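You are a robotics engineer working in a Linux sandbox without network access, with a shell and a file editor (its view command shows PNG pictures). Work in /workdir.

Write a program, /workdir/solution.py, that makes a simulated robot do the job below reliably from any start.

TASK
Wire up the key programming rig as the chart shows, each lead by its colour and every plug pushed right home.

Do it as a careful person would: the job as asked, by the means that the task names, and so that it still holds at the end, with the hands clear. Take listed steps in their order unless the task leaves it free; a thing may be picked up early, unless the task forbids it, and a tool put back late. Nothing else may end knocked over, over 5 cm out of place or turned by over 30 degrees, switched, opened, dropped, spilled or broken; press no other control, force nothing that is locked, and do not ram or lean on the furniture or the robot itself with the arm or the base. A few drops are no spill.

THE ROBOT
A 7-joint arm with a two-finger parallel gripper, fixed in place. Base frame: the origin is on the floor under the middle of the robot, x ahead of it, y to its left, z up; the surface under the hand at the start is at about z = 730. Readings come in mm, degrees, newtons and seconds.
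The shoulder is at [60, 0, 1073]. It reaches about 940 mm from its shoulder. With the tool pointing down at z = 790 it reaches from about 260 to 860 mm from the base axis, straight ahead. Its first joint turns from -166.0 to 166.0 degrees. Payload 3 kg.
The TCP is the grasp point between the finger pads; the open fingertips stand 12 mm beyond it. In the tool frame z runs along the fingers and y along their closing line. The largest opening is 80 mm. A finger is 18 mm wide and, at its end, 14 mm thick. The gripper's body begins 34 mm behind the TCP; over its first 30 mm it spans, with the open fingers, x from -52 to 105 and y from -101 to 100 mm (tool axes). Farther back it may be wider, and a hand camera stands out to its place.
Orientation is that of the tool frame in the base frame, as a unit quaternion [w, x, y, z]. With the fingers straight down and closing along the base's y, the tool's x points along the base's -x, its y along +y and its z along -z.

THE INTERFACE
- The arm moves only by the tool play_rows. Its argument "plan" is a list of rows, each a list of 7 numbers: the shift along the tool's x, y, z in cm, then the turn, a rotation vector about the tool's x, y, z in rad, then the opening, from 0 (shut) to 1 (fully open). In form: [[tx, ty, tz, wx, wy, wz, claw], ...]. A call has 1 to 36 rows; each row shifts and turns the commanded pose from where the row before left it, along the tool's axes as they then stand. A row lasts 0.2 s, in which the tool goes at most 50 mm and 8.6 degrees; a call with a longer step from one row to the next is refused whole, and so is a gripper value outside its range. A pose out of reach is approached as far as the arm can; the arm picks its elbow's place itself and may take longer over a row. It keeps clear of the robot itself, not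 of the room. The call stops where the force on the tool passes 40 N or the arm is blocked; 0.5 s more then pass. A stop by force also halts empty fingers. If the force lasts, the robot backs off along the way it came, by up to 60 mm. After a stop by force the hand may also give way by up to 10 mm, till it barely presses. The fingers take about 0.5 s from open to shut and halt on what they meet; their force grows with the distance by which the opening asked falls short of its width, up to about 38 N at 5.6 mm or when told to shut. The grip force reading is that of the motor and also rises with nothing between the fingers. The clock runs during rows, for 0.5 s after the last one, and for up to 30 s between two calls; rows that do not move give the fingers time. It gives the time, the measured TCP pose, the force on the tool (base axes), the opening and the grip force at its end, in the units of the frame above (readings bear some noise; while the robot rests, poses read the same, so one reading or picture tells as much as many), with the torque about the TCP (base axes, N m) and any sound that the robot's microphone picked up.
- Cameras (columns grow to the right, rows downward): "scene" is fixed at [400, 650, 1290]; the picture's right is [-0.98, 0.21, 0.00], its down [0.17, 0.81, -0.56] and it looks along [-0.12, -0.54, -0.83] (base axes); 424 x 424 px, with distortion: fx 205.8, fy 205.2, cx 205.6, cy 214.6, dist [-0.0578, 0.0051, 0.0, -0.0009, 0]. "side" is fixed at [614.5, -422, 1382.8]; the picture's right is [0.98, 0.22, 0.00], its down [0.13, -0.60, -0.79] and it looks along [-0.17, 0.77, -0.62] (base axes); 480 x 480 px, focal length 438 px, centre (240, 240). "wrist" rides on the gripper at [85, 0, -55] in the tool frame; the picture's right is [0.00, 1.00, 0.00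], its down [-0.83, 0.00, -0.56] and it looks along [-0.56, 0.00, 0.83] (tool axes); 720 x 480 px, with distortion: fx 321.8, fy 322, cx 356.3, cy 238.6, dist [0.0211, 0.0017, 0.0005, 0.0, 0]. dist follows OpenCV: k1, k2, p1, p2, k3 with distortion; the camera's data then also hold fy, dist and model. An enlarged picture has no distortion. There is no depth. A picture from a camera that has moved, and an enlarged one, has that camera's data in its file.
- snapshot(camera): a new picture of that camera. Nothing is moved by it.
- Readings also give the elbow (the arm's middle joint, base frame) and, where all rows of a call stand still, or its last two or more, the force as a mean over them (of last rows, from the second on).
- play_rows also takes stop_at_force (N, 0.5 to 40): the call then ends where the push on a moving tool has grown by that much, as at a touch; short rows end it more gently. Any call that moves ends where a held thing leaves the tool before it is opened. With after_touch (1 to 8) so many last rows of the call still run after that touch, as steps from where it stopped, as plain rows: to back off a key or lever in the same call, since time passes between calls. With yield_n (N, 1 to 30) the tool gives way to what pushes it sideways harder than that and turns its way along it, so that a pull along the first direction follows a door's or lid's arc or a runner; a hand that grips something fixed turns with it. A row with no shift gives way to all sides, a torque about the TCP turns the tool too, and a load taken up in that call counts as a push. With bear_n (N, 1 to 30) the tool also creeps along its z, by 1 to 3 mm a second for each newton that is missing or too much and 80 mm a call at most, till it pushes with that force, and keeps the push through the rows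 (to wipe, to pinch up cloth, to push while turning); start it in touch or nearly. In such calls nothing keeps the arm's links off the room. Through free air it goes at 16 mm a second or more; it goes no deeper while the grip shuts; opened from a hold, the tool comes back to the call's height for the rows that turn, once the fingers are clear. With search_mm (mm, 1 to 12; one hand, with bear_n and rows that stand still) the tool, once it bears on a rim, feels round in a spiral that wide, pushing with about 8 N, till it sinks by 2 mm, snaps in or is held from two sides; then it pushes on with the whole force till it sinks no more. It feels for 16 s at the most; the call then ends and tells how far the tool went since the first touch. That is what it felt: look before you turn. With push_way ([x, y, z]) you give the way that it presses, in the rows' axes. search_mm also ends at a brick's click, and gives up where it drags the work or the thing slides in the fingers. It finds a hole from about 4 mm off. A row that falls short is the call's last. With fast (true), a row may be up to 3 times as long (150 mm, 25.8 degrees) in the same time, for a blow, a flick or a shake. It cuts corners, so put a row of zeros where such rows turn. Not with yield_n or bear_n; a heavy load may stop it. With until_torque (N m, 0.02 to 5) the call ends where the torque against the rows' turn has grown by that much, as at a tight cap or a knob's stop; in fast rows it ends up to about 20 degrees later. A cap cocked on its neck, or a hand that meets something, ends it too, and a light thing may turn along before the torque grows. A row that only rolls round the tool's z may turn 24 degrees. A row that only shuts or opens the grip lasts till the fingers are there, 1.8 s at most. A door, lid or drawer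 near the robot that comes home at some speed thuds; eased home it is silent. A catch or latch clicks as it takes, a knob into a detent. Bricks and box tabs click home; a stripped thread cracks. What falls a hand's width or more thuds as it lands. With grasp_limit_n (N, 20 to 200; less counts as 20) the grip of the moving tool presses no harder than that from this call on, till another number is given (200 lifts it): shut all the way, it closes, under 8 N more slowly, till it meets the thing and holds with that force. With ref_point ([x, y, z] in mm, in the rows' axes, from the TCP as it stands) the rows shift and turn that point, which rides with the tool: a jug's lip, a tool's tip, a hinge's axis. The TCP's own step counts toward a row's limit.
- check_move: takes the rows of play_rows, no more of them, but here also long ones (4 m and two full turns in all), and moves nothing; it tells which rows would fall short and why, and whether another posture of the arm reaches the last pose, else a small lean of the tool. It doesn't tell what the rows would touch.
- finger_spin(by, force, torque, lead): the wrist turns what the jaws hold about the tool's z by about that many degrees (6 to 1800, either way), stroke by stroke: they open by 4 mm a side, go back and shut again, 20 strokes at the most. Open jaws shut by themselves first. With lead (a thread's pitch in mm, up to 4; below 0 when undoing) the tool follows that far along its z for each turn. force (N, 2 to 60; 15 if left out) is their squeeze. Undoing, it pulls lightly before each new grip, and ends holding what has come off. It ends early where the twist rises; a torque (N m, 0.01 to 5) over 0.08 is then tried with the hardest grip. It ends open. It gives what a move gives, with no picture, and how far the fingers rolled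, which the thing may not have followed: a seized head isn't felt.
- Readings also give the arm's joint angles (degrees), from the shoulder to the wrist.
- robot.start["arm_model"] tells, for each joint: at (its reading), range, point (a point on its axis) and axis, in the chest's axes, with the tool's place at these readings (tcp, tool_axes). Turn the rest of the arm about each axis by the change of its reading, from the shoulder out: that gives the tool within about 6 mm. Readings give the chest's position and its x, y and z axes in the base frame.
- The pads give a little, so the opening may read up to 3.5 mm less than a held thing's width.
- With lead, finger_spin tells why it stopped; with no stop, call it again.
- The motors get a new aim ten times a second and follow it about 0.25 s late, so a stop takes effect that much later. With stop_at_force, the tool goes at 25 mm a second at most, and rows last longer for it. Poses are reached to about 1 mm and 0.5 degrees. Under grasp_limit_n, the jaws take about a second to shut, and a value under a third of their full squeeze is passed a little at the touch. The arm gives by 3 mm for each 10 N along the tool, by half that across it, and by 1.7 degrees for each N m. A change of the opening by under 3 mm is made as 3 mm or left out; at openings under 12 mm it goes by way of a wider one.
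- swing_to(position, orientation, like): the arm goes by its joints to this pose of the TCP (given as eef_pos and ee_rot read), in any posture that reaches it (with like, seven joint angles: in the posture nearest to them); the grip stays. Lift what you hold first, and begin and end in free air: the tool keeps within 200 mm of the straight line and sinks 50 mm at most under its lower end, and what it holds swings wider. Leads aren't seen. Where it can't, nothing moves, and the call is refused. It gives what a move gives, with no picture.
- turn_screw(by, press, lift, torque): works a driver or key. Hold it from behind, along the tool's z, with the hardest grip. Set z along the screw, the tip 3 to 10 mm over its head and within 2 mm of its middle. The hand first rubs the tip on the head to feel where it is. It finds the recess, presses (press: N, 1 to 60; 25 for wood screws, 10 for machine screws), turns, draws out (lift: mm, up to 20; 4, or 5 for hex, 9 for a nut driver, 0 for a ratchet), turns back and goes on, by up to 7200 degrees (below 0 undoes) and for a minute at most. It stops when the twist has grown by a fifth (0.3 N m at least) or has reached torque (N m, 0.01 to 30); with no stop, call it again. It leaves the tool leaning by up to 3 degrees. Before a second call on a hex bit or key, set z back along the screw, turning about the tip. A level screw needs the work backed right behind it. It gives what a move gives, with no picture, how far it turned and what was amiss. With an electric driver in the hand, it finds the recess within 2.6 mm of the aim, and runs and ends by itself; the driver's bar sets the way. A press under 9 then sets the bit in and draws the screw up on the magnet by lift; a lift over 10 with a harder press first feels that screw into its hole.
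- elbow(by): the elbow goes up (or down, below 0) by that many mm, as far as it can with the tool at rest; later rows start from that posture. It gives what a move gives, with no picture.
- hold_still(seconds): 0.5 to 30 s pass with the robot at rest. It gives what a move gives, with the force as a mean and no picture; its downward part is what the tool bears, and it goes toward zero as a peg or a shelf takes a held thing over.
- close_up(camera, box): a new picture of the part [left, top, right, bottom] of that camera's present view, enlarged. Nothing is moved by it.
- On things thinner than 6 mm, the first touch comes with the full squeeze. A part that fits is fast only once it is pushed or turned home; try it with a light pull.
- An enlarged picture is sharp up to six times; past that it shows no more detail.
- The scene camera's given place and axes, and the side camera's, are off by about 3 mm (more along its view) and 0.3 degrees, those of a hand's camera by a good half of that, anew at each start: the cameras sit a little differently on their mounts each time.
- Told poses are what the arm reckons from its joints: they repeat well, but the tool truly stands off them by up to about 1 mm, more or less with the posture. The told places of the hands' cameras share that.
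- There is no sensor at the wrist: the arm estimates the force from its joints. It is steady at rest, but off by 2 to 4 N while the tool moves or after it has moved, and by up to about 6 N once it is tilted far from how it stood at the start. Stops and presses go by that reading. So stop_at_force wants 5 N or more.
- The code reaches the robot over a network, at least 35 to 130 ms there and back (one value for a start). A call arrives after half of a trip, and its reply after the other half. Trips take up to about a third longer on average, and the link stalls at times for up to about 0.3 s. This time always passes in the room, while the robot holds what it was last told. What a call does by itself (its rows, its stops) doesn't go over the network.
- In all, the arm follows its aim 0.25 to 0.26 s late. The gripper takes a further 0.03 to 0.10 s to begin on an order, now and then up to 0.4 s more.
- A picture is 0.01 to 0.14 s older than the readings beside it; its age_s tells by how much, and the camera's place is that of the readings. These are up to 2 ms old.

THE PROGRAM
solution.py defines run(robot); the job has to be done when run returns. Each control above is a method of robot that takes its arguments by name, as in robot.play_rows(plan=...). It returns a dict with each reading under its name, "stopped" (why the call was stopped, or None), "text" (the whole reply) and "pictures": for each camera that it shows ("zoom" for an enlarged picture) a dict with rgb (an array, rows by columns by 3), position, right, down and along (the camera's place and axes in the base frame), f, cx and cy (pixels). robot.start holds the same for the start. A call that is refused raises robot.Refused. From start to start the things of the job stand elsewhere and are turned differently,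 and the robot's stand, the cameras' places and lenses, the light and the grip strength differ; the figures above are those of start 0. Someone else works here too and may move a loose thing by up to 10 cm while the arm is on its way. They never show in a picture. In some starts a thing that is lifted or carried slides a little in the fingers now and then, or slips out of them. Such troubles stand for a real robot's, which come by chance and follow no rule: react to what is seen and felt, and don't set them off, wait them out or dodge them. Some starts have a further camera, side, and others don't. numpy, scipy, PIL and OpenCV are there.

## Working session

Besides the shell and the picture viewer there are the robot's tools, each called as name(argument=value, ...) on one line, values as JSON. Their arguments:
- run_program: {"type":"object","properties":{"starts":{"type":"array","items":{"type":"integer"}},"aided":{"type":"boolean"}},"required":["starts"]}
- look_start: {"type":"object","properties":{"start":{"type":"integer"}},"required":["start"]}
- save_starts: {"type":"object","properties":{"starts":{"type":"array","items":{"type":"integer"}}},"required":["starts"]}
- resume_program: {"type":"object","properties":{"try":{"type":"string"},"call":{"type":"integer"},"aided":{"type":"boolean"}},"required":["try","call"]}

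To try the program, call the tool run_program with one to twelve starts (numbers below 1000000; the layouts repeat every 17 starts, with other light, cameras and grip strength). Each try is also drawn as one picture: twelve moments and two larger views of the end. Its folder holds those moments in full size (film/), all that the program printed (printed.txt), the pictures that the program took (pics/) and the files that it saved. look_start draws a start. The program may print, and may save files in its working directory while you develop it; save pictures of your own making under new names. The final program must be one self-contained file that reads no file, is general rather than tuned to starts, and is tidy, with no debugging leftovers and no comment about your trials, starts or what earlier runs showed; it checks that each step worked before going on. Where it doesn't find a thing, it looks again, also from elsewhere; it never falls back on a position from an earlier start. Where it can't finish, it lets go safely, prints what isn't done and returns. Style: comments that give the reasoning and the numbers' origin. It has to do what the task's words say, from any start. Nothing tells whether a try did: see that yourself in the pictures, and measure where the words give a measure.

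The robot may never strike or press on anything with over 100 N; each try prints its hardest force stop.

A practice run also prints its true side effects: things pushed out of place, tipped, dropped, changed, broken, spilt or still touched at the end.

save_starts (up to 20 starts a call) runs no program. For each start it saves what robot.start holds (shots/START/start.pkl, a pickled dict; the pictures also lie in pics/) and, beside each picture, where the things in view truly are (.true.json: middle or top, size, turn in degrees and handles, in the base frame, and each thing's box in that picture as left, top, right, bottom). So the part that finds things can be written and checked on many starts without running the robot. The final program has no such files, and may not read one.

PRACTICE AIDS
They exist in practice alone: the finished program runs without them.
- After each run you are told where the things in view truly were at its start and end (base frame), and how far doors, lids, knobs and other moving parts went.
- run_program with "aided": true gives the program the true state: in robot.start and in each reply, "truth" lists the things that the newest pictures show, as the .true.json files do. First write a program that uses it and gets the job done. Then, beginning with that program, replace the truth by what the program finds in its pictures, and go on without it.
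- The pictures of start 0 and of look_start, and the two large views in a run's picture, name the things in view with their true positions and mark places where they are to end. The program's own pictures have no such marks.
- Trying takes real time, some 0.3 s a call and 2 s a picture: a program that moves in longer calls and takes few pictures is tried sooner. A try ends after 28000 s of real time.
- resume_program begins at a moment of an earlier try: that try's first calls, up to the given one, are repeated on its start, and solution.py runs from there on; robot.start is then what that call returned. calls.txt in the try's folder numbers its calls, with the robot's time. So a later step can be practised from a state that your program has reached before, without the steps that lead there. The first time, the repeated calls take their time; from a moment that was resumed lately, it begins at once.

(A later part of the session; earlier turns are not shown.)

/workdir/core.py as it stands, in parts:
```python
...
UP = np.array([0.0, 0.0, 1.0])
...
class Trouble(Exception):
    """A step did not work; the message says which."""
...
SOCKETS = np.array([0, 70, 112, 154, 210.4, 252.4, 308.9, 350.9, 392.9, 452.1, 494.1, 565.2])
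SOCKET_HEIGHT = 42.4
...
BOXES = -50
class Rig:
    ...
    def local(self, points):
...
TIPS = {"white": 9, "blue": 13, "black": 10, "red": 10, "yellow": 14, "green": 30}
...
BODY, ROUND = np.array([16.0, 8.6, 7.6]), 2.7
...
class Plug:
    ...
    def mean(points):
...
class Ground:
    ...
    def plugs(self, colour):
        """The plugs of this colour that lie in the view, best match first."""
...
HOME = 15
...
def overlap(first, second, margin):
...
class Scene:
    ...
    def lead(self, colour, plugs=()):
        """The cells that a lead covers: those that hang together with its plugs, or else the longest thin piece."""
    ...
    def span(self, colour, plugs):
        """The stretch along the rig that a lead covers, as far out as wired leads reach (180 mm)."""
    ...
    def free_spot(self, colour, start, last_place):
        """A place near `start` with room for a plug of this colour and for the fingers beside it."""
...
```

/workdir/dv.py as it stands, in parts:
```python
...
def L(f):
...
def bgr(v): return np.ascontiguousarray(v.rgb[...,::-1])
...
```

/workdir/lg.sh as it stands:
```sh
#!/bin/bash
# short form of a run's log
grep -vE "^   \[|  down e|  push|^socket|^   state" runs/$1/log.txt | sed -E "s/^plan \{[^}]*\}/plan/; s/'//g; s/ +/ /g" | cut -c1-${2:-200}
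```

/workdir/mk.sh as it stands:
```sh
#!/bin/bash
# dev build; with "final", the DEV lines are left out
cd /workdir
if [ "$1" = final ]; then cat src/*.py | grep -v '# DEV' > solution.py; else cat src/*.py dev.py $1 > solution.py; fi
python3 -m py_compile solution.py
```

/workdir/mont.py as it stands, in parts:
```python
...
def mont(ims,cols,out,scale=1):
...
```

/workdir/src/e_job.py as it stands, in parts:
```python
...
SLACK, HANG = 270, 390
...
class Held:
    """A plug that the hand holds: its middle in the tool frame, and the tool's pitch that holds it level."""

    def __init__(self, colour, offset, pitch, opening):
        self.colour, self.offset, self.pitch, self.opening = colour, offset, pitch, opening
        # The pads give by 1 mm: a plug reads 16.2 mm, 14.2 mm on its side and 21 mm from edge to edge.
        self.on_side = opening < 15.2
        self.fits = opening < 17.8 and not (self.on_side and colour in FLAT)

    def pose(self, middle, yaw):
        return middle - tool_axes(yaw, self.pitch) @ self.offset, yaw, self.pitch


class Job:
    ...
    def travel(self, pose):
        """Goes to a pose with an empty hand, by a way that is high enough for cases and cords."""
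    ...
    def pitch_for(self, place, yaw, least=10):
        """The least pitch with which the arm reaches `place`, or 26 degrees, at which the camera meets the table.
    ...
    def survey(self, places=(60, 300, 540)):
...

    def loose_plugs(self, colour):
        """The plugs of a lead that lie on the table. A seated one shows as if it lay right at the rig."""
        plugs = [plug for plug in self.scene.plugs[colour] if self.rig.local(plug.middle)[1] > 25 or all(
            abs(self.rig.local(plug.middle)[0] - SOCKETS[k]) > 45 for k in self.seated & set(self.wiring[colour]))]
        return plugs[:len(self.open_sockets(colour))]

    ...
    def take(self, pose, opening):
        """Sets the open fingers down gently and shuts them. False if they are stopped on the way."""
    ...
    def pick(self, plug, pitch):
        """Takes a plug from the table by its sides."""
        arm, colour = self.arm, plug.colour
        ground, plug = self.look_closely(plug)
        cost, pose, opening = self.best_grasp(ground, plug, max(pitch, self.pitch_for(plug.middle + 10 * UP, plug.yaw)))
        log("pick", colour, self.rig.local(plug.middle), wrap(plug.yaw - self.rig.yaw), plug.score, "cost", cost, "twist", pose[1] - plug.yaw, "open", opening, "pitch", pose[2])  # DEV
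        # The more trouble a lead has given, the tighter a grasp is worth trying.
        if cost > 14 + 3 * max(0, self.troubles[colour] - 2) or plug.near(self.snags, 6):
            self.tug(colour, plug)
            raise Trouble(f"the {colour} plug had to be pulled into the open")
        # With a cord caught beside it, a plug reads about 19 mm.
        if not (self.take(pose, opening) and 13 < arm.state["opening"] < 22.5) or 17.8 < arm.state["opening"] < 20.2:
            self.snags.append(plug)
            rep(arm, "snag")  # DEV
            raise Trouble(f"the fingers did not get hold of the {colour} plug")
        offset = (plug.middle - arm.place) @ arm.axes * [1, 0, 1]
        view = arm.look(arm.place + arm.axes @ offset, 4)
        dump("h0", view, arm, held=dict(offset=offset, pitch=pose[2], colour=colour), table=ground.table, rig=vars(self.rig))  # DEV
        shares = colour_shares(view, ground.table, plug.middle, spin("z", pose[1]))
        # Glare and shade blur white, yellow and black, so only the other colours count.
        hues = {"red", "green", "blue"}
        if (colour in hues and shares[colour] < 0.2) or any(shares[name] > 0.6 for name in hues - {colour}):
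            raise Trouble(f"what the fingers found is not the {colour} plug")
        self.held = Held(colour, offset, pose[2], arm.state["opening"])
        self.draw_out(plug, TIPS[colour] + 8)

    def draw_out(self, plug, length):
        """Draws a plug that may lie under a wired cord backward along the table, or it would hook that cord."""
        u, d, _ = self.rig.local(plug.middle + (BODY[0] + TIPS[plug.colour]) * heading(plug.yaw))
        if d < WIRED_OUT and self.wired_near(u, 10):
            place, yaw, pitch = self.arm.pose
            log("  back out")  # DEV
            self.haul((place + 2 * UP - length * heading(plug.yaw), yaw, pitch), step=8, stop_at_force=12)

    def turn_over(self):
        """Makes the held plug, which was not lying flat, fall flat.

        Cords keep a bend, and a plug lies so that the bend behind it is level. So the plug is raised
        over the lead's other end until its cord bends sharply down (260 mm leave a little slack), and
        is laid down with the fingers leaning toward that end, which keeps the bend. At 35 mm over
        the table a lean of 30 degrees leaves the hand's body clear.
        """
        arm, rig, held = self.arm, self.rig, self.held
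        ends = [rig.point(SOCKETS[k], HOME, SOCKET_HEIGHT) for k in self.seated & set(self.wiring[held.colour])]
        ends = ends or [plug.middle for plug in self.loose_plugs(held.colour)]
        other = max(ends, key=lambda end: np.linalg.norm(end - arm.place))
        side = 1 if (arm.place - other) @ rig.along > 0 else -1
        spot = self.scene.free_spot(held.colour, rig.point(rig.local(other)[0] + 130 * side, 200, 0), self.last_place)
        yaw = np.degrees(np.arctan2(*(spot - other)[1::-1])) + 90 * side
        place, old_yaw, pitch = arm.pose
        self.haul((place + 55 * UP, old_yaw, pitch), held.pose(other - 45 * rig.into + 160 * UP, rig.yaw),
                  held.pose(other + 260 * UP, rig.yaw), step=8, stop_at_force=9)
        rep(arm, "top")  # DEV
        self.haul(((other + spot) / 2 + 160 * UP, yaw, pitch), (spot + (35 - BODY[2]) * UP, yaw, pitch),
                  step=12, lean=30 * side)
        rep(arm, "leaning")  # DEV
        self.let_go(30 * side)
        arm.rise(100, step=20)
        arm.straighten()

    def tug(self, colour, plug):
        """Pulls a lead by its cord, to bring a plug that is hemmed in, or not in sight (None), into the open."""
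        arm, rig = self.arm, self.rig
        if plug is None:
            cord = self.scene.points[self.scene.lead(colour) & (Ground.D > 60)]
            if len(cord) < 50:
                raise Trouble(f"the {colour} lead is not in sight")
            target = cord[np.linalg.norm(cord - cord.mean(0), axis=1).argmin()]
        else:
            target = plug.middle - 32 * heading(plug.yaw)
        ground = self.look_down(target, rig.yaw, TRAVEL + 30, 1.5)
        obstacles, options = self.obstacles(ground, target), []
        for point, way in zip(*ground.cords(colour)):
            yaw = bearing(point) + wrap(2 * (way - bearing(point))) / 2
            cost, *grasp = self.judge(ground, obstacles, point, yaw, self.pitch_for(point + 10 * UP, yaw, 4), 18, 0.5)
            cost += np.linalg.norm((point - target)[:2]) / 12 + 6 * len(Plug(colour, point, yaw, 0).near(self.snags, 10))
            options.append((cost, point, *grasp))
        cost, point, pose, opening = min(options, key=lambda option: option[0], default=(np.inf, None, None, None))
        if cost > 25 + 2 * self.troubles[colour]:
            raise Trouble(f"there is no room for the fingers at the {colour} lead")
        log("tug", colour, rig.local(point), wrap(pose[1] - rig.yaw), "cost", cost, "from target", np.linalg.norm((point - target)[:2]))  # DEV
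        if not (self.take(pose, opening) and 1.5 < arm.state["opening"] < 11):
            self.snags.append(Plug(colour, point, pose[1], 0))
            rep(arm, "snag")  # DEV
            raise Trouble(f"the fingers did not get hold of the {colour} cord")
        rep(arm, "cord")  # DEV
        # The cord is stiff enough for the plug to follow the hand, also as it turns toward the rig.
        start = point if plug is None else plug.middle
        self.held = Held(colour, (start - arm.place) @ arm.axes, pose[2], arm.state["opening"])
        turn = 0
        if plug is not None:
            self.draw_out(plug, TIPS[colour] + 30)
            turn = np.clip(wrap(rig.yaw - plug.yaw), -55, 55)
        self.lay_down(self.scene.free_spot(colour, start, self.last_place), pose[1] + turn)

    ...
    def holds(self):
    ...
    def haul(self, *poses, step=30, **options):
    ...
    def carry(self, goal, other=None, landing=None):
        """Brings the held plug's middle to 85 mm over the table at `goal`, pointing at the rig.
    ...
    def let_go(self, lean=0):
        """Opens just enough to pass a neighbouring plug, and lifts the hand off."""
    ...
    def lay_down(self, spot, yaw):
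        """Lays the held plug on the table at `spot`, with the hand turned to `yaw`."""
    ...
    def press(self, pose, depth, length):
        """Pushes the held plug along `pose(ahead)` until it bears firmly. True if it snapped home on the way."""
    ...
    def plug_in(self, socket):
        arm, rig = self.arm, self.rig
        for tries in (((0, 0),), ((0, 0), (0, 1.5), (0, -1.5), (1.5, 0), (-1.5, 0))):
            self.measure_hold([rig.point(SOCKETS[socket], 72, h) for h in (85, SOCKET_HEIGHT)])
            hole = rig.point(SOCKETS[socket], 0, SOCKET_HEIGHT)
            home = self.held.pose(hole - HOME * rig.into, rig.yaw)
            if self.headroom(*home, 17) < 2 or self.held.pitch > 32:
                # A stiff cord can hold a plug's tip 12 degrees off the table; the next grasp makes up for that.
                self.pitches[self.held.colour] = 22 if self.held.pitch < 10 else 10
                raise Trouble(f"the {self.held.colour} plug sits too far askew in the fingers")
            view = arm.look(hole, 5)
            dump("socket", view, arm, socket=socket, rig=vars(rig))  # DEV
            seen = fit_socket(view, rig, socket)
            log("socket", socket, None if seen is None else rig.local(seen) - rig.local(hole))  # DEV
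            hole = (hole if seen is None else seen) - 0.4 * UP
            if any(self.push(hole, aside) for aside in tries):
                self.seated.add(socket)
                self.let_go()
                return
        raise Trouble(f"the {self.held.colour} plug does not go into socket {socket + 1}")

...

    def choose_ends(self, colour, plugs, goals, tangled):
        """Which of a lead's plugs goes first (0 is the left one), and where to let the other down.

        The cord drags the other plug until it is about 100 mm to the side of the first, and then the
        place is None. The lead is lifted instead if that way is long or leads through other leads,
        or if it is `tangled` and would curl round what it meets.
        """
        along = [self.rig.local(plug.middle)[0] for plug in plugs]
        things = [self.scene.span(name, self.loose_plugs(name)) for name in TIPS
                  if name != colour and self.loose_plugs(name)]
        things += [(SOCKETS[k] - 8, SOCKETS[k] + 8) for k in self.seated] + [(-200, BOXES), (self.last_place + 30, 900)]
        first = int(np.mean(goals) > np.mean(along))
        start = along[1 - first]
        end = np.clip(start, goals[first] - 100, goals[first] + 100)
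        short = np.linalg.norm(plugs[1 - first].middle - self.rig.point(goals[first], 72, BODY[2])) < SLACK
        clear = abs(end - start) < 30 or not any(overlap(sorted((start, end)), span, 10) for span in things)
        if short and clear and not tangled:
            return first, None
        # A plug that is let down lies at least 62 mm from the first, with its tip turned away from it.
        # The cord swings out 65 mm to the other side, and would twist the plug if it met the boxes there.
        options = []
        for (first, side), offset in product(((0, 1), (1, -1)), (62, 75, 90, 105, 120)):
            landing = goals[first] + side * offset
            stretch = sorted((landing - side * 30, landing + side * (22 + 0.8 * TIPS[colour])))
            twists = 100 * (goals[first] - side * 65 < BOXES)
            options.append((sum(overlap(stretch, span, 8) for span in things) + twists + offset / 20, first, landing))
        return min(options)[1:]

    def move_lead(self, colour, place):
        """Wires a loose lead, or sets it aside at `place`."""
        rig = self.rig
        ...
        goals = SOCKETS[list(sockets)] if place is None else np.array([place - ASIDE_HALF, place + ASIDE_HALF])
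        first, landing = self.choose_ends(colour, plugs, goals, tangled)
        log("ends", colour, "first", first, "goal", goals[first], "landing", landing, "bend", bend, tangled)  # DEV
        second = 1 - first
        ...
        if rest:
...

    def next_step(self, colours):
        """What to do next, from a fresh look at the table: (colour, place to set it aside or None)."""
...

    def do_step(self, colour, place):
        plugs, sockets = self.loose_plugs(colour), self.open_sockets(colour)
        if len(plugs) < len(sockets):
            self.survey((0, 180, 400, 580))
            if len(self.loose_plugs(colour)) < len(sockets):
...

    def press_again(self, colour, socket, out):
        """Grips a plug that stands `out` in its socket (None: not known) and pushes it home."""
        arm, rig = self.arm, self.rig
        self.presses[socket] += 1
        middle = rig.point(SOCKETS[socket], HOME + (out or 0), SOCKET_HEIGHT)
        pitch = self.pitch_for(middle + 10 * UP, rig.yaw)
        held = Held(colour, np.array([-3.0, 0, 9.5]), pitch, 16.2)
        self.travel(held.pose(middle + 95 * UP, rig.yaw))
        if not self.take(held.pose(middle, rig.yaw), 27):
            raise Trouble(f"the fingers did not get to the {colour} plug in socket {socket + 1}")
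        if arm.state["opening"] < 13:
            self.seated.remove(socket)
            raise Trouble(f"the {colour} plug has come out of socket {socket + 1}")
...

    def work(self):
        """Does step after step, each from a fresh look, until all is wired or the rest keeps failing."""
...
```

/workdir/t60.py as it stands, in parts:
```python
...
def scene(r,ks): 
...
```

View /workdir/v/a.png

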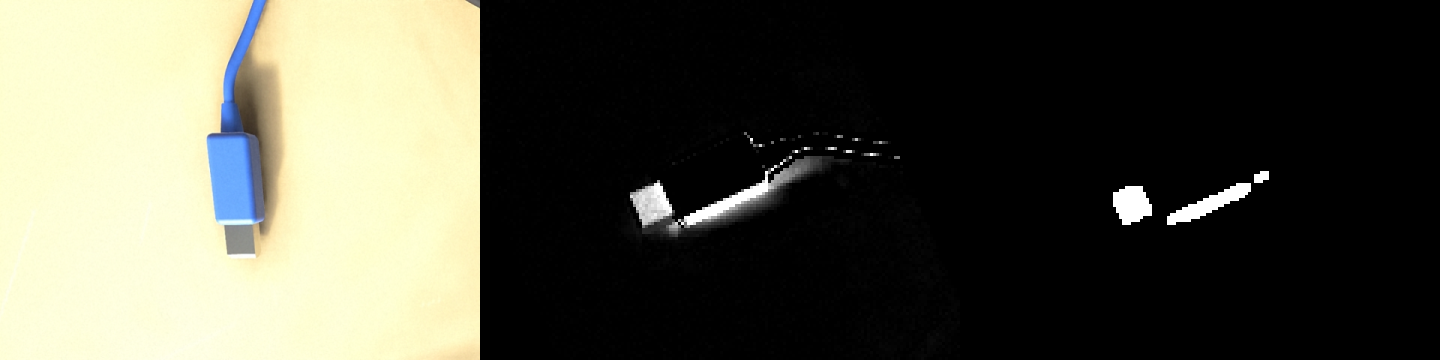

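```bash
cd /workdir && python3 - <<'E'
def sub(f,a,b):
    s=open(f).read(); assert s.count(a)==1,(f,a,s.count(a)); open(f,'w').write(s.replace(a,b))
E='src/e_job.py'
s=open(E).read()
i,j=s.index('    def choose_ends('),s.index('    def move_lead(')
s=s[:i]+'''    def in_the_way(self, colour):
        """The stretches along the rig that other leads, seated plugs, the boxes and the end of the arm's reach take up."""
        spans = [self.scene.span(name, self.loose_plugs(name)) for name in TIPS if name != colour and self.loose_plugs(name)]
        return spans + [(SOCKETS[k] - 8, SOCKETS[k] + 8) for k in self.seated] + [(-200, BOXES), (self.last_place + 30, 900)]

    def choose_landing(self, colour, goals, ends=(0, 1)):
        """By which of its `ends` (0 is the left one) to lift a lead, and where along the rig to let the other down.

        A plug that is let down lies at least 62 mm from the first, with its tip turned away from it.
        The cord swings out 65 mm to the other side, and would twist the plug if it met the boxes there.
        """
        things, options = self.in_the_way(colour), []
        for first, offset in product(ends, (62, 75, 90, 105, 120)):
            side = 1 - 2 * first
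            landing = goals[first] + side * offset
            stretch = sorted((landing - side * 30, landing + side * (22 + 0.8 * TIPS[colour])))
            twists = 100 * (goals[first] - side * 65 < BOXES)
            options.append((sum(overlap(stretch, span, 8) for span in things) + twists + offset / 20, first, landing))
        return min(options)[1:]

    def choose_ends(self, colour, plugs, goals):
        """Which of a lead's plugs goes first, and where to let the other down.

        The cord drags the other plug until it is about 100 mm to the side of the first. If that
        way is long or leads through other leads, the lead is lifted instead; else the place is None.
        """
        along = [self.rig.local(plug.middle)[0] for plug in plugs]
        first = int(np.mean(goals) > np.mean(along))
        start = along[1 - first]
        end = np.clip(start, goals[first] - 100, goals[first] + 100)
        short = np.linalg.norm(plugs[1 - first].middle - self.rig.point(goals[first], 72, BODY[2])) < SLACK
        clear = abs(end - start) < 30 or not any(overlap(sorted((start, end)), span, 10) for span in self.in_the_way(colour))
        return (first, None) if short and clear else self.choose_landing(colour, goals)

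'''+s[j:]
i,j=s.index('    def press_again('),s.index('    def work(')
s=s[:i]+'''    def press_again(self, colour, socket, out):
        """Pushes home a plug that stands `out` in its socket (None: not known)."""
        arm, rig, length = self.arm, self.rig, TIPS[colour]
        self.presses[socket] += 1
        self.pick_seated(colour, socket, out or 0)
        start, pitch = arm.place, self.held.pitch
        self.press(lambda depth: (start + (depth - length) * rig.into, rig.yaw, pitch),
                   lambda: length + (arm.place - start) @ rig.into, length)
        self.doubts.discard(socket)
        self.let_go()

'''+s[j:]
open(E,'w').write(s)
sub(E,'''        first, landing = self.choose_ends(colour, plugs, goals, tangled)
''','''        # Dragged along the table, a tangled lead would curl round the wired ones; lifted, it hangs straight.
        first, landing = self.choose_landing(colour, goals) if tangled else self.choose_ends(colour, plugs, goals)
''')
sub(E,'''    def draw_out(self, plug, length):''','''    def pick_seated(self, colour, socket, out=0):
        """Takes hold of a plug that stands `out` in its socket."""
        arm, rig = self.arm, self.rig
        middle = rig.point(SOCKETS[socket], HOME + out, SOCKET_HEIGHT)
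        held = Held(colour, np.array([-3.0, 0, 9.5]), self.pitch_for(middle + 10 * UP, rig.yaw), 16.2)
        self.travel(held.pose(middle + 95 * UP, rig.yaw))
        if not self.take(held.pose(middle, rig.yaw), 27):
            raise Trouble(f"the fingers did not get to the {colour} plug in socket {socket + 1}")
        if arm.state["opening"] < 13:
            self.seated.remove(socket)
            raise Trouble(f"the {colour} plug has come out of socket {socket + 1}")
        self.held = Held(colour, held.offset, held.pitch, arm.state["opening"])

    def draw_out(self, plug, length):''')
sub(E,'''    def next_step(self, colours):''','''    def start_over(self, colour):
        """Frees a half wired lead that is caught: unplugs it, lifts it clear by that end, and plugs it in again."""
        rig, socket = self.rig, self.seated_end(colour)
        log("start over", colour, socket)  # DEV
        others = [plug.middle for plug in self.loose_plugs(colour)] or [rig.point(SOCKETS[socket], 110, 0)]
        self.pick_seated(colour, socket)
        place, yaw, pitch = self.arm.pose
        self.seated.remove(socket)
        self.haul((place - (TIPS[colour] + 25) * rig.into, yaw, pitch), step=3)
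        rep(self.arm, "unplugged")  # DEV
        pair = self.wiring[colour]
        _, landing = self.choose_landing(colour, SOCKETS[list(pair)], [pair.index(socket)])
        self.carry(rig.point(SOCKETS[socket], 72, SOCKET_HEIGHT), others[0], landing)
        self.plug_in(socket)

    def next_step(self, colours):''')
sub(E,'''    def loose_plugs(self, colour):''','''    def seated_end(self, colour):
        """The socket that a half wired lead is plugged into; None for any other lead."""
        ends = self.seated & set(self.wiring[colour])
        return ends.pop() if len(ends) == 1 else None

    def loose_plugs(self, colour):''')
sub(E,'''        arm, rig = self.arm, self.rig
        if plug is None:
            cord =''','''        arm, rig = self.arm, self.rig
        half_wired = self.seated_end(colour) is not None
        if plug is None and half_wired:
            return self.start_over(colour)
        if plug is None:
            cord =''')
sub(E,'''            options.append((cost, point, *grasp))
        cost, point, pose, opening = min(options, key=lambda option: option[0], default=(np.inf, None, None, None))
        if cost > 25 + 2 * self.troubles[colour]:
''','''            # Taken farther from the loose plug, the cord would go taut against the seated one.
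            if not half_wired or np.linalg.norm((point - target)[:2]) < 45:
                options.append((cost, point, *grasp))
        cost, point, pose, opening = min(options, key=lambda option: option[0], default=(np.inf, None, None, None))
        if cost > 25 and half_wired:
            return self.start_over(colour)
        if cost > 25 + 2 * self.troubles[colour]:
''')
sub(E,'''        if len(plugs) < len(sockets):
            self.survey((0, 180, 400, 580))''','''        if self.seated_end(colour) in self.doubts:
            self.start_over(colour)
        elif len(plugs) < len(sockets):
            self.survey((0, 180, 400, 580))''')
sub(E,'''                self.seated.add(socket)
''','''                self.seated.add(socket)
                self.doubts.discard(socket)
''')
sub(E,'''    """A plug that the hand holds: its middle in the tool frame, and the tool's pitch that holds it level."""

    def __init__(self, colour, offset, pitch, opening):
        self.colour, self.offset, self.pitch, self.opening = colour, offset, pitch, opening
''','''    """A plug that the hand holds: its middle in the tool frame, and the tool's pitch that holds it level.

    `source` is where it lay on the table, with the hand's yaw there.
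    """

    def __init__(self, colour, offset, pitch, opening, source=None):
        self.colour, self.offset, self.pitch, self.opening, self.source = colour, offset, pitch, opening, source
''')
sub(E,'''Held(colour, offset, pose[2], arm.state["opening"])''','''Held(colour, offset, pose[2], arm.state["opening"], (plug.middle, pose[1]))''')
sub(E,'''@ arm.axes, pose[2], arm.state["opening"])''','''@ arm.axes, pose[2], arm.state["opening"], (start, pose[1]))''')
sub(E,'''        arm, rig = self.arm, self.rig
        try:
            if self.held and self.holds():
                self.lay_down(self.scene.free_spot(self.held.colour, arm.place, self.last_place), rig.yaw)
''','''        arm, rig, held = self.arm, self.rig, self.held
        try:
            if held and self.holds():
                # A cord that has pulled on its seated plug is sure to be slack only where it lay before.
                back = held.source if self.seated_end(held.colour) in self.doubts else None
                self.lay_down(*back or (self.scene.free_spot(held.colour, arm.place, self.last_place), rig.yaw))
''')
E
grep -n "def turn_over" -A8 src/e_job.py; python3 res2.py "[0,1,2,3,4,8,9,10,11]"
```

```text
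278:    def turn_over(self):
279-        """Makes the held plug, which was not lying flat, fall flat.
280-
281-        Cords keep a bend, and a plug lies so that the bend behind it is level. So the plug is raised
282-        over the lead's other end until its cord bends sharply down (260 mm leave a little slack), and
283-        is laid down with the fingers leaning toward that end, which keeps the bend. At 35 mm over
284-        the table a lean of 30 degrees leaves the hand's body clear.
285-        """
286-        arm, rig, held = self.arm, self.rig, self.held
```

resume_program(try="031_start120", call=417, aided=true)

```text
start 120: the program ran to its end; ended at 901 s after 141 calls; force stops 0; side effects: none; picture: runs/036_start120/film.png
truly, at the start (base frame, mm): green lead middle [261.0, 394.0, 734.0]; green plug middle [331.0, 472.0, 737.0], turned -56.0 degrees; green plug middle [360.0, 429.0, 737.0], turned -56.0 degrees; black lead middle [321.0, 298.0, 734.0]; black plug middle [374.0, 376.0, 737.0], turned -50.0 degrees; black plug middle [407.0, 337.0, 737.0], turned -50.0 degrees; white lead middle [387.0, 206.0, 734.0]; white plug middle [437.0, 287.0, 737.0], turned -48.0 degrees; white plug middle [472.0, 248.0, 737.0], turned -48.0 degrees; yellow lead middle [515.0, 212.0, 734.0]; yellow plug middle [529.0, 297.0, 737.0], turned -76.0 degrees; yellow plug middle [541.0, 246.0, 737.0], turned -76.0 degrees; blue lead middle [528.0, 158.0, 734.0]; blue plug middle [604.0, 218.0, 738.0], turned -66.0 degrees; blue plug middle [625.0, 171.0, 737.0], turned -66.0 degrees; red lead middle [625.0, -39.0, 734.0]
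truly, at the end (base frame, mm): green lead middle [612.0, 159.0, 752.0]; green plug middle [660.0, 249.0, 772.0], turned -45.0 degrees; green plug middle [702.0, 208.0, 772.0], turned -45.0 degrees; black lead middle [428.0, 344.0, 753.0]; black plug middle [454.0, 441.0, 772.0], turned -45.0 degrees; black plug middle [524.0, 371.0, 772.0], turned -45.0 degrees; white lead middle [337.0, 434.0, 752.0]; white plug middle [375.0, 520.0, 772.0], turned -45.0 degrees; white plug middle [424.0, 470.0, 772.0], turned -45.0 degrees; yellow lead middle [754.0, 82.0, 753.0]; yellow plug middle [726.0, 172.0, 772.0], turned -45.0 degrees; yellow plug middle [776.0, 122.0, 772.0], turned -45.0 degrees; blue lead middle [490.0, 311.0, 759.0]; blue plug middle [595.0, 303.0, 772.0], turned -45.0 degrees; blue plug middle [485.0, 412.0, 772.0], turned -45.0 degrees; red lead middle [527.0, 245.0, 752.0]
the blue plug had to be pulled into the open
```

```bash
cd /workdir && cp final_v1.py solution.py; ./lg.sh 036_start120 150 | grep -vE "swing|resync|seated|free True" | sed -E 's/ j \[[^]]*\]//' | head -40; python3 - <<'E'
import sys; sys.argv=['x']
from dv import *
fs=sorted(glob.glob('runs/036_start120/*_over.pkl')); print([os.path.basename(f)[:3] for f in fs])
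ims=[]
for f in fs[1::3]+fs[-1:]:
    im=bgr(L(f)['view']); cv2.putText(im,os.path.basename(f)[:3],(5,470),0,.9,(255,0,255),2); ims.append(im)
mont(ims,4,'v/a.png',.55)
E
```

```text
pick blue [161.8 75.9 7.6] -89.91 0.96 cost 141.29 twist 30.0 open 37.25 pitch 10
start over blue 3
 unplugged e [ 0.3 -0.3 0.4] F [0.5, 1.9, -0.9] o 16.2 39.3 [heard: pop]
held [-3. 0. 9.5] 10 -> [-2.5 -0.3 9. ] 11.69 share 0.88
TROUBLE the blue plug had to be pulled into the open
pick blue [190.7 163.2 7.6] -142.91 0.96 cost 2.91 twist 0.0 open 27.2 pitch 10
held [-1.6 -0. 11.8] 10 -> [-1.3 -0.3 10.7] 10.32 share 0.94
plan 0 [[red, None]]
ends red first 1 goal 350.9 landing 260.9 bend 370.0 False
pick red [653.1 97.5 7.6] -3.91 1.0 cost 1.1 twist 0.0 open 27.2 pitch 10
held [-1.8 -0. 11.9] 10 -> [-4.3 -0.2 11.8] 10.37 share 0.83
pick red [241.6 189.9 7.6] 88.09 1.0 cost 0.12 twist 0.0 open 27.2 pitch 10
held [-2.5 0. 9.7] 10 -> [-2.5 -0.2 9. ] 9.59 share 0.89
doubts set()
END [0, 1, 2, 3, 4, 5, 6, 7, 8, 9, 10, 11] {white: 0, blue: 1, black: 0, red: 0, yellow: 0, green: 0} []
['001', '002', '003', '009', '010', '011', '017', '018', '019', '025']
```

View /workdir/v/a.png

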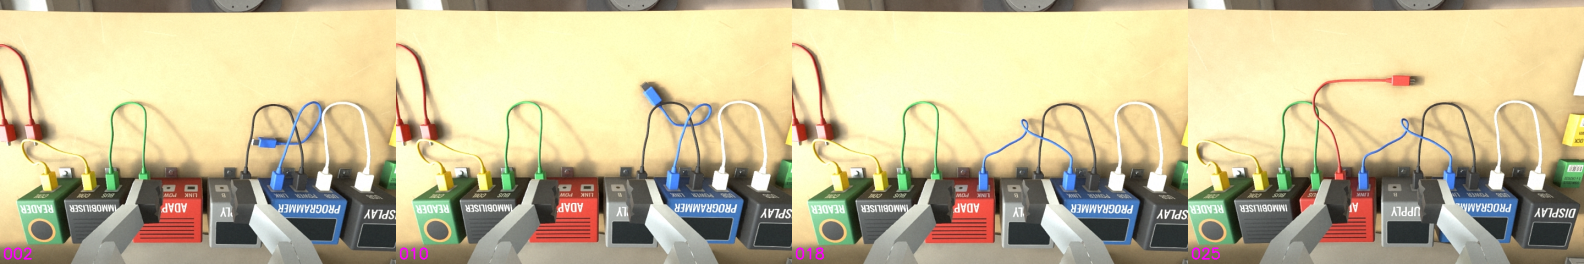

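```bash
cd /workdir && grep -n snapshot runs/031_start120/calls.txt | tail -28 | cut -d: -f2 | cut -d' ' -f1 | tr '\n' ' '; python3 res2.py "[0,1,2,3,4,8,9,10,11]"
```

```text
411 414 417 434 436 438 466 491 493 495 508 510 512 529 531 533 546 548 551 568 570 572 589 592 595 611 613 616 
```

resume_program(try="031_start120", call=393, aided=true)

```text
start 120: the program ran to its end; ended at 854 s after 141 calls; force stops 0; side effects: none; picture: runs/037_start120/film.png
truly, at the start (base frame, mm): green lead middle [261.0, 394.0, 734.0]; green plug middle [331.0, 472.0, 737.0], turned -56.0 degrees; green plug middle [360.0, 429.0, 737.0], turned -56.0 degrees; black lead middle [321.0, 298.0, 734.0]; black plug middle [374.0, 376.0, 737.0], turned -50.0 degrees; black plug middle [407.0, 337.0, 737.0], turned -50.0 degrees; white lead middle [387.0, 206.0, 734.0]; white plug middle [437.0, 287.0, 737.0], turned -48.0 degrees; white plug middle [472.0, 248.0, 737.0], turned -48.0 degrees; yellow lead middle [515.0, 212.0, 734.0]; yellow plug middle [529.0, 297.0, 737.0], turned -76.0 degrees; yellow plug middle [541.0, 246.0, 737.0], turned -76.0 degrees; blue lead middle [528.0, 158.0, 734.0]; blue plug middle [604.0, 218.0, 738.0], turned -66.0 degrees; blue plug middle [625.0, 171.0, 737.0], turned -66.0 degrees; red lead middle [625.0, -39.0, 734.0]
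truly, at the end (base frame, mm): green lead middle [612.0, 159.0, 752.0]; green plug middle [660.0, 249.0, 772.0], turned -45.0 degrees; green plug middle [702.0, 208.0, 772.0], turned -45.0 degrees; black lead middle [428.0, 344.0, 752.0]; black plug middle [454.0, 441.0, 772.0], turned -45.0 degrees; black plug middle [524.0, 371.0, 772.0], turned -45.0 degrees; white lead middle [338.0, 433.0, 752.0]; white plug middle [375.0, 520.0, 772.0], turned -45.0 degrees; white plug middle [424.0, 470.0, 772.0], turned -45.0 degrees; yellow lead middle [754.0, 82.0, 753.0]; yellow plug middle [726.0, 172.0, 772.0], turned -45.0 degrees; yellow plug middle [776.0, 122.0, 772.0], turned -45.0 degrees; blue lead middle [491.0, 309.0, 760.0]; blue plug middle [595.0, 303.0, 772.0], turned -45.0 degrees; blue plug middle [485.0, 412.0, 772.0], turned -45.0 degrees; red lead middle [527.0, 245.0, 752.0]
the blue plug had to be pulled into the open
```

```bash
cd /workdir; ./lg.sh 037_start120 150 | grep -vE "swing|resync|seated|free True" | sed -E 's/ j \[[^]]*\]//' | head -20; python3 res2.py "[0,1,2,3,4,5,7,8,9,10,11]"
```

```text
pick blue [197.1 132.3 7.6] -127.91 0.92 cost 54.44 twist -10.0 open 27.64 pitch 10
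start over blue 3
 unplugged e [ 0. 0.3 -0.2] F [0.5, 2.1, 0.0] o 16.1 39.2 [heard: pop]
held [-3. 0. 9.5] 10 -> [-2.9 -0.4 9.4] 9.9 share 0.82
TROUBLE the blue plug had to be pulled into the open
pick blue [194.3 160.4 7.6] -141.91 0.98 cost 2.04 twist 0.0 open 27.2 pitch 10
held [-2.3 0. 11.6] 10 -> [-1.4 -0.2 10.7] 10.02 share 0.93
plan 0 [[red, None]]
ends red first 1 goal 350.9 landing 260.9 bend 365.0 False
pick red [652.8 93.2 7.6] -5.91 1.0 cost 1.16 twist 0.0 open 27.2 pitch 10
held [-1.6 -0. 11.3] 10 -> [ 0.4 -0.3 10.4] 10.02 share 0.92
pick red [241.1 193.7 7.6] 90.09 1.0 cost 0.19 twist 0.0 open 27.2 pitch 10
held [-2.3 0. 10.2] 10 -> [-2.5 -0.2 9.8] 9.95 share 0.88
doubts set()
END [0, 1, 2, 3, 4, 5, 6, 7, 8, 9, 10, 11] {white: 0, blue: 1, black: 0, red: 0, yellow: 0, green: 0} []
```

resume_program(try="031_start120", call=551, aided=true)

```text
start 120: the program ran to its end; ended at 1037 s after 85 calls; force stops 0; side effects: none; picture: runs/038_start120/film.png
truly, at the start (base frame, mm): green lead middle [261.0, 394.0, 734.0]; green plug middle [331.0, 472.0, 737.0], turned -56.0 degrees; green plug middle [360.0, 429.0, 737.0], turned -56.0 degrees; black lead middle [321.0, 298.0, 734.0]; black plug middle [374.0, 376.0, 737.0], turned -50.0 degrees; black plug middle [407.0, 337.0, 737.0], turned -50.0 degrees; white lead middle [387.0, 206.0, 734.0]; white plug middle [437.0, 287.0, 737.0], turned -48.0 degrees; white plug middle [472.0, 248.0, 737.0], turned -48.0 degrees; yellow lead middle [515.0, 212.0, 734.0]; yellow plug middle [529.0, 297.0, 737.0], turned -76.0 degrees; yellow plug middle [541.0, 246.0, 737.0], turned -76.0 degrees; blue lead middle [528.0, 158.0, 734.0]; blue plug middle [604.0, 218.0, 738.0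], turned -66.0 degrees; blue plug middle [625.0, 171.0, 737.0], turned -66.0 degrees; red lead middle [625.0, -39.0, 734.0]
truly, at the end (base frame, mm): green lead middle [612.0, 159.0, 752.0]; green plug middle [660.0, 249.0, 772.0], turned -45.0 degrees; green plug middle [702.0, 208.0, 772.0], turned -45.0 degrees; black lead middle [427.0, 344.0, 759.0]; black plug middle [454.0, 440.0, 772.0], turned -44.0 degrees; black plug middle [524.0, 371.0, 772.0], turned -45.0 degrees; white lead middle [337.0, 434.0, 752.0]; white plug middle [375.0, 520.0, 772.0], turned -45.0 degrees; white plug middle [424.0, 470.0, 772.0], turned -46.0 degrees; yellow lead middle [752.0, 80.0, 753.0]; yellow plug middle [726.0, 172.0, 772.0], turned -45.0 degrees; yellow plug middle [776.0, 122.0, 772.0], turned -45.0 degrees; blue lead middle [487.0, 313.0, 761.0]; blue plug middle [595.0, 303.0, 772.0], turned -45.0 degrees; blue plug middle [485.0, 412.0, 772.0], turned -45.0 degrees; red lead middle [527.0, 246.0, 752.0]
the blue plug had to be pulled into the open
```

```bash
cd /workdir && ./lg.sh 038_start120 150 | grep -vE "swing|resync|free True" | sed -E 's/ j \[[^]]*\]//' | cut -c1-90 | head -24; python3 res2.py "[0,1,2,3,4,8,9,10,11]" "
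    def tug(colour, plug, t=job.tug, orig=job.seated_end):
        job.seated_end = lambda c: None
        try: t(colour, plug)
        finally: job.seated_end = orig; job.tug = t
    job.tug = tug"
```

```text
pick blue [154. 33.2 7.6] -64.91 0.76 cost 196.2 twist 30.0 open 37.25 pitch 10
start over blue 3
 unplugged e [-0.2 0.2 -0.1] F [1.0, 2.4, -0.7] o 16.2 38.6 [heard: pop]
held [-3. 0. 9.5] 10 -> [-1.6 -0.3 8.2] 11.87 share 0.85
TROUBLE the blue plug had to be pulled into the open
pick blue [188. 158.1 7.6] -144.91 0.92 cost 2.18 twist 0.0 open 27.2 pitch 10
held [ 1.2 0. 10.9] 10 -> [ 0.7 -0.4 10. ] 10.16 share 0.94
 seated 0 out 0.75 score 0.91 colour 1.0
 seated 1 out 0.75 score 0.91 colour 1.0
 seated 2 out 0.75 score 0.69 colour 1.0
 seated 3 out 0.5 score 0.85 colour 1.0
 seated 4 out 0.5 score 0.76 colour 1.0
 seated 5 out 0.5 score 0.85 colour 1.0
 seated 6 out -0.0 score 0.86 colour 1.0
 seated 7 out -0.0 score 0.86 colour 1.0
 seated 8 out 0.25 score 0.81 colour 1.0
 seated 9 out 0.25 score 0.83 colour 1.0
 seated 10 out -0.25 score 0.89 colour 0.78
 seated 11 out -0.25 score 0.86 colour 0.71
doubts set()
END [0, 1, 2, 3, 4, 5, 6, 7, 8, 9, 10, 11] {white: 0, blue: 1, black: 0, red: 0, yellow: 0
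```

resume_program(try="031_start120", call=417, aided=true)

```text
start 120: the program ran to its end; ended at 983 s after 209 calls; force stops 0; side effects: none; picture: runs/039_start120/film.png
truly, at the start (base frame, mm): green lead middle [261.0, 394.0, 734.0]; green plug middle [331.0, 472.0, 737.0], turned -56.0 degrees; green plug middle [360.0, 429.0, 737.0], turned -56.0 degrees; black lead middle [321.0, 298.0, 734.0]; black plug middle [374.0, 376.0, 737.0], turned -50.0 degrees; black plug middle [407.0, 337.0, 737.0], turned -50.0 degrees; white lead middle [387.0, 206.0, 734.0]; white plug middle [437.0, 287.0, 737.0], turned -48.0 degrees; white plug middle [472.0, 248.0, 737.0], turned -48.0 degrees; yellow lead middle [515.0, 212.0, 734.0]; yellow plug middle [529.0, 297.0, 737.0], turned -76.0 degrees; yellow plug middle [541.0, 246.0, 737.0], turned -76.0 degrees; blue lead middle [528.0, 158.0, 734.0]; blue plug middle [604.0, 218.0, 738.0], turned -66.0 degrees; blue plug middle [625.0, 171.0, 737.0], turned -66.0 degrees; red lead middle [625.0, -39.0, 734.0]
truly, at the end (base frame, mm): green lead middle [612.0, 159.0, 752.0]; green plug middle [660.0, 249.0, 772.0], turned -45.0 degrees; green plug middle [702.0, 208.0, 772.0], turned -45.0 degrees; black lead middle [428.0, 344.0, 753.0]; black plug middle [454.0, 441.0, 772.0], turned -45.0 degrees; black plug middle [524.0, 371.0, 772.0], turned -45.0 degrees; white lead middle [338.0, 434.0, 751.0]; white plug middle [375.0, 520.0, 772.0], turned -45.0 degrees; white plug middle [424.0, 470.0, 772.0], turned -45.0 degrees; yellow lead middle [754.0, 82.0, 753.0]; yellow plug middle [726.0, 172.0, 772.0], turned -45.0 degrees; yellow plug middle [776.0, 122.0, 772.0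], turned -45.0 degrees; blue lead middle [490.0, 312.0, 758.0]; blue plug middle [595.0, 303.0, 772.0], turned -45.0 degrees; blue plug middle [485.0, 412.0, 772.0], turned -44.0 degrees; red lead middle [527.0, 245.0, 752.0]
the way with the blue lead is blocked
```

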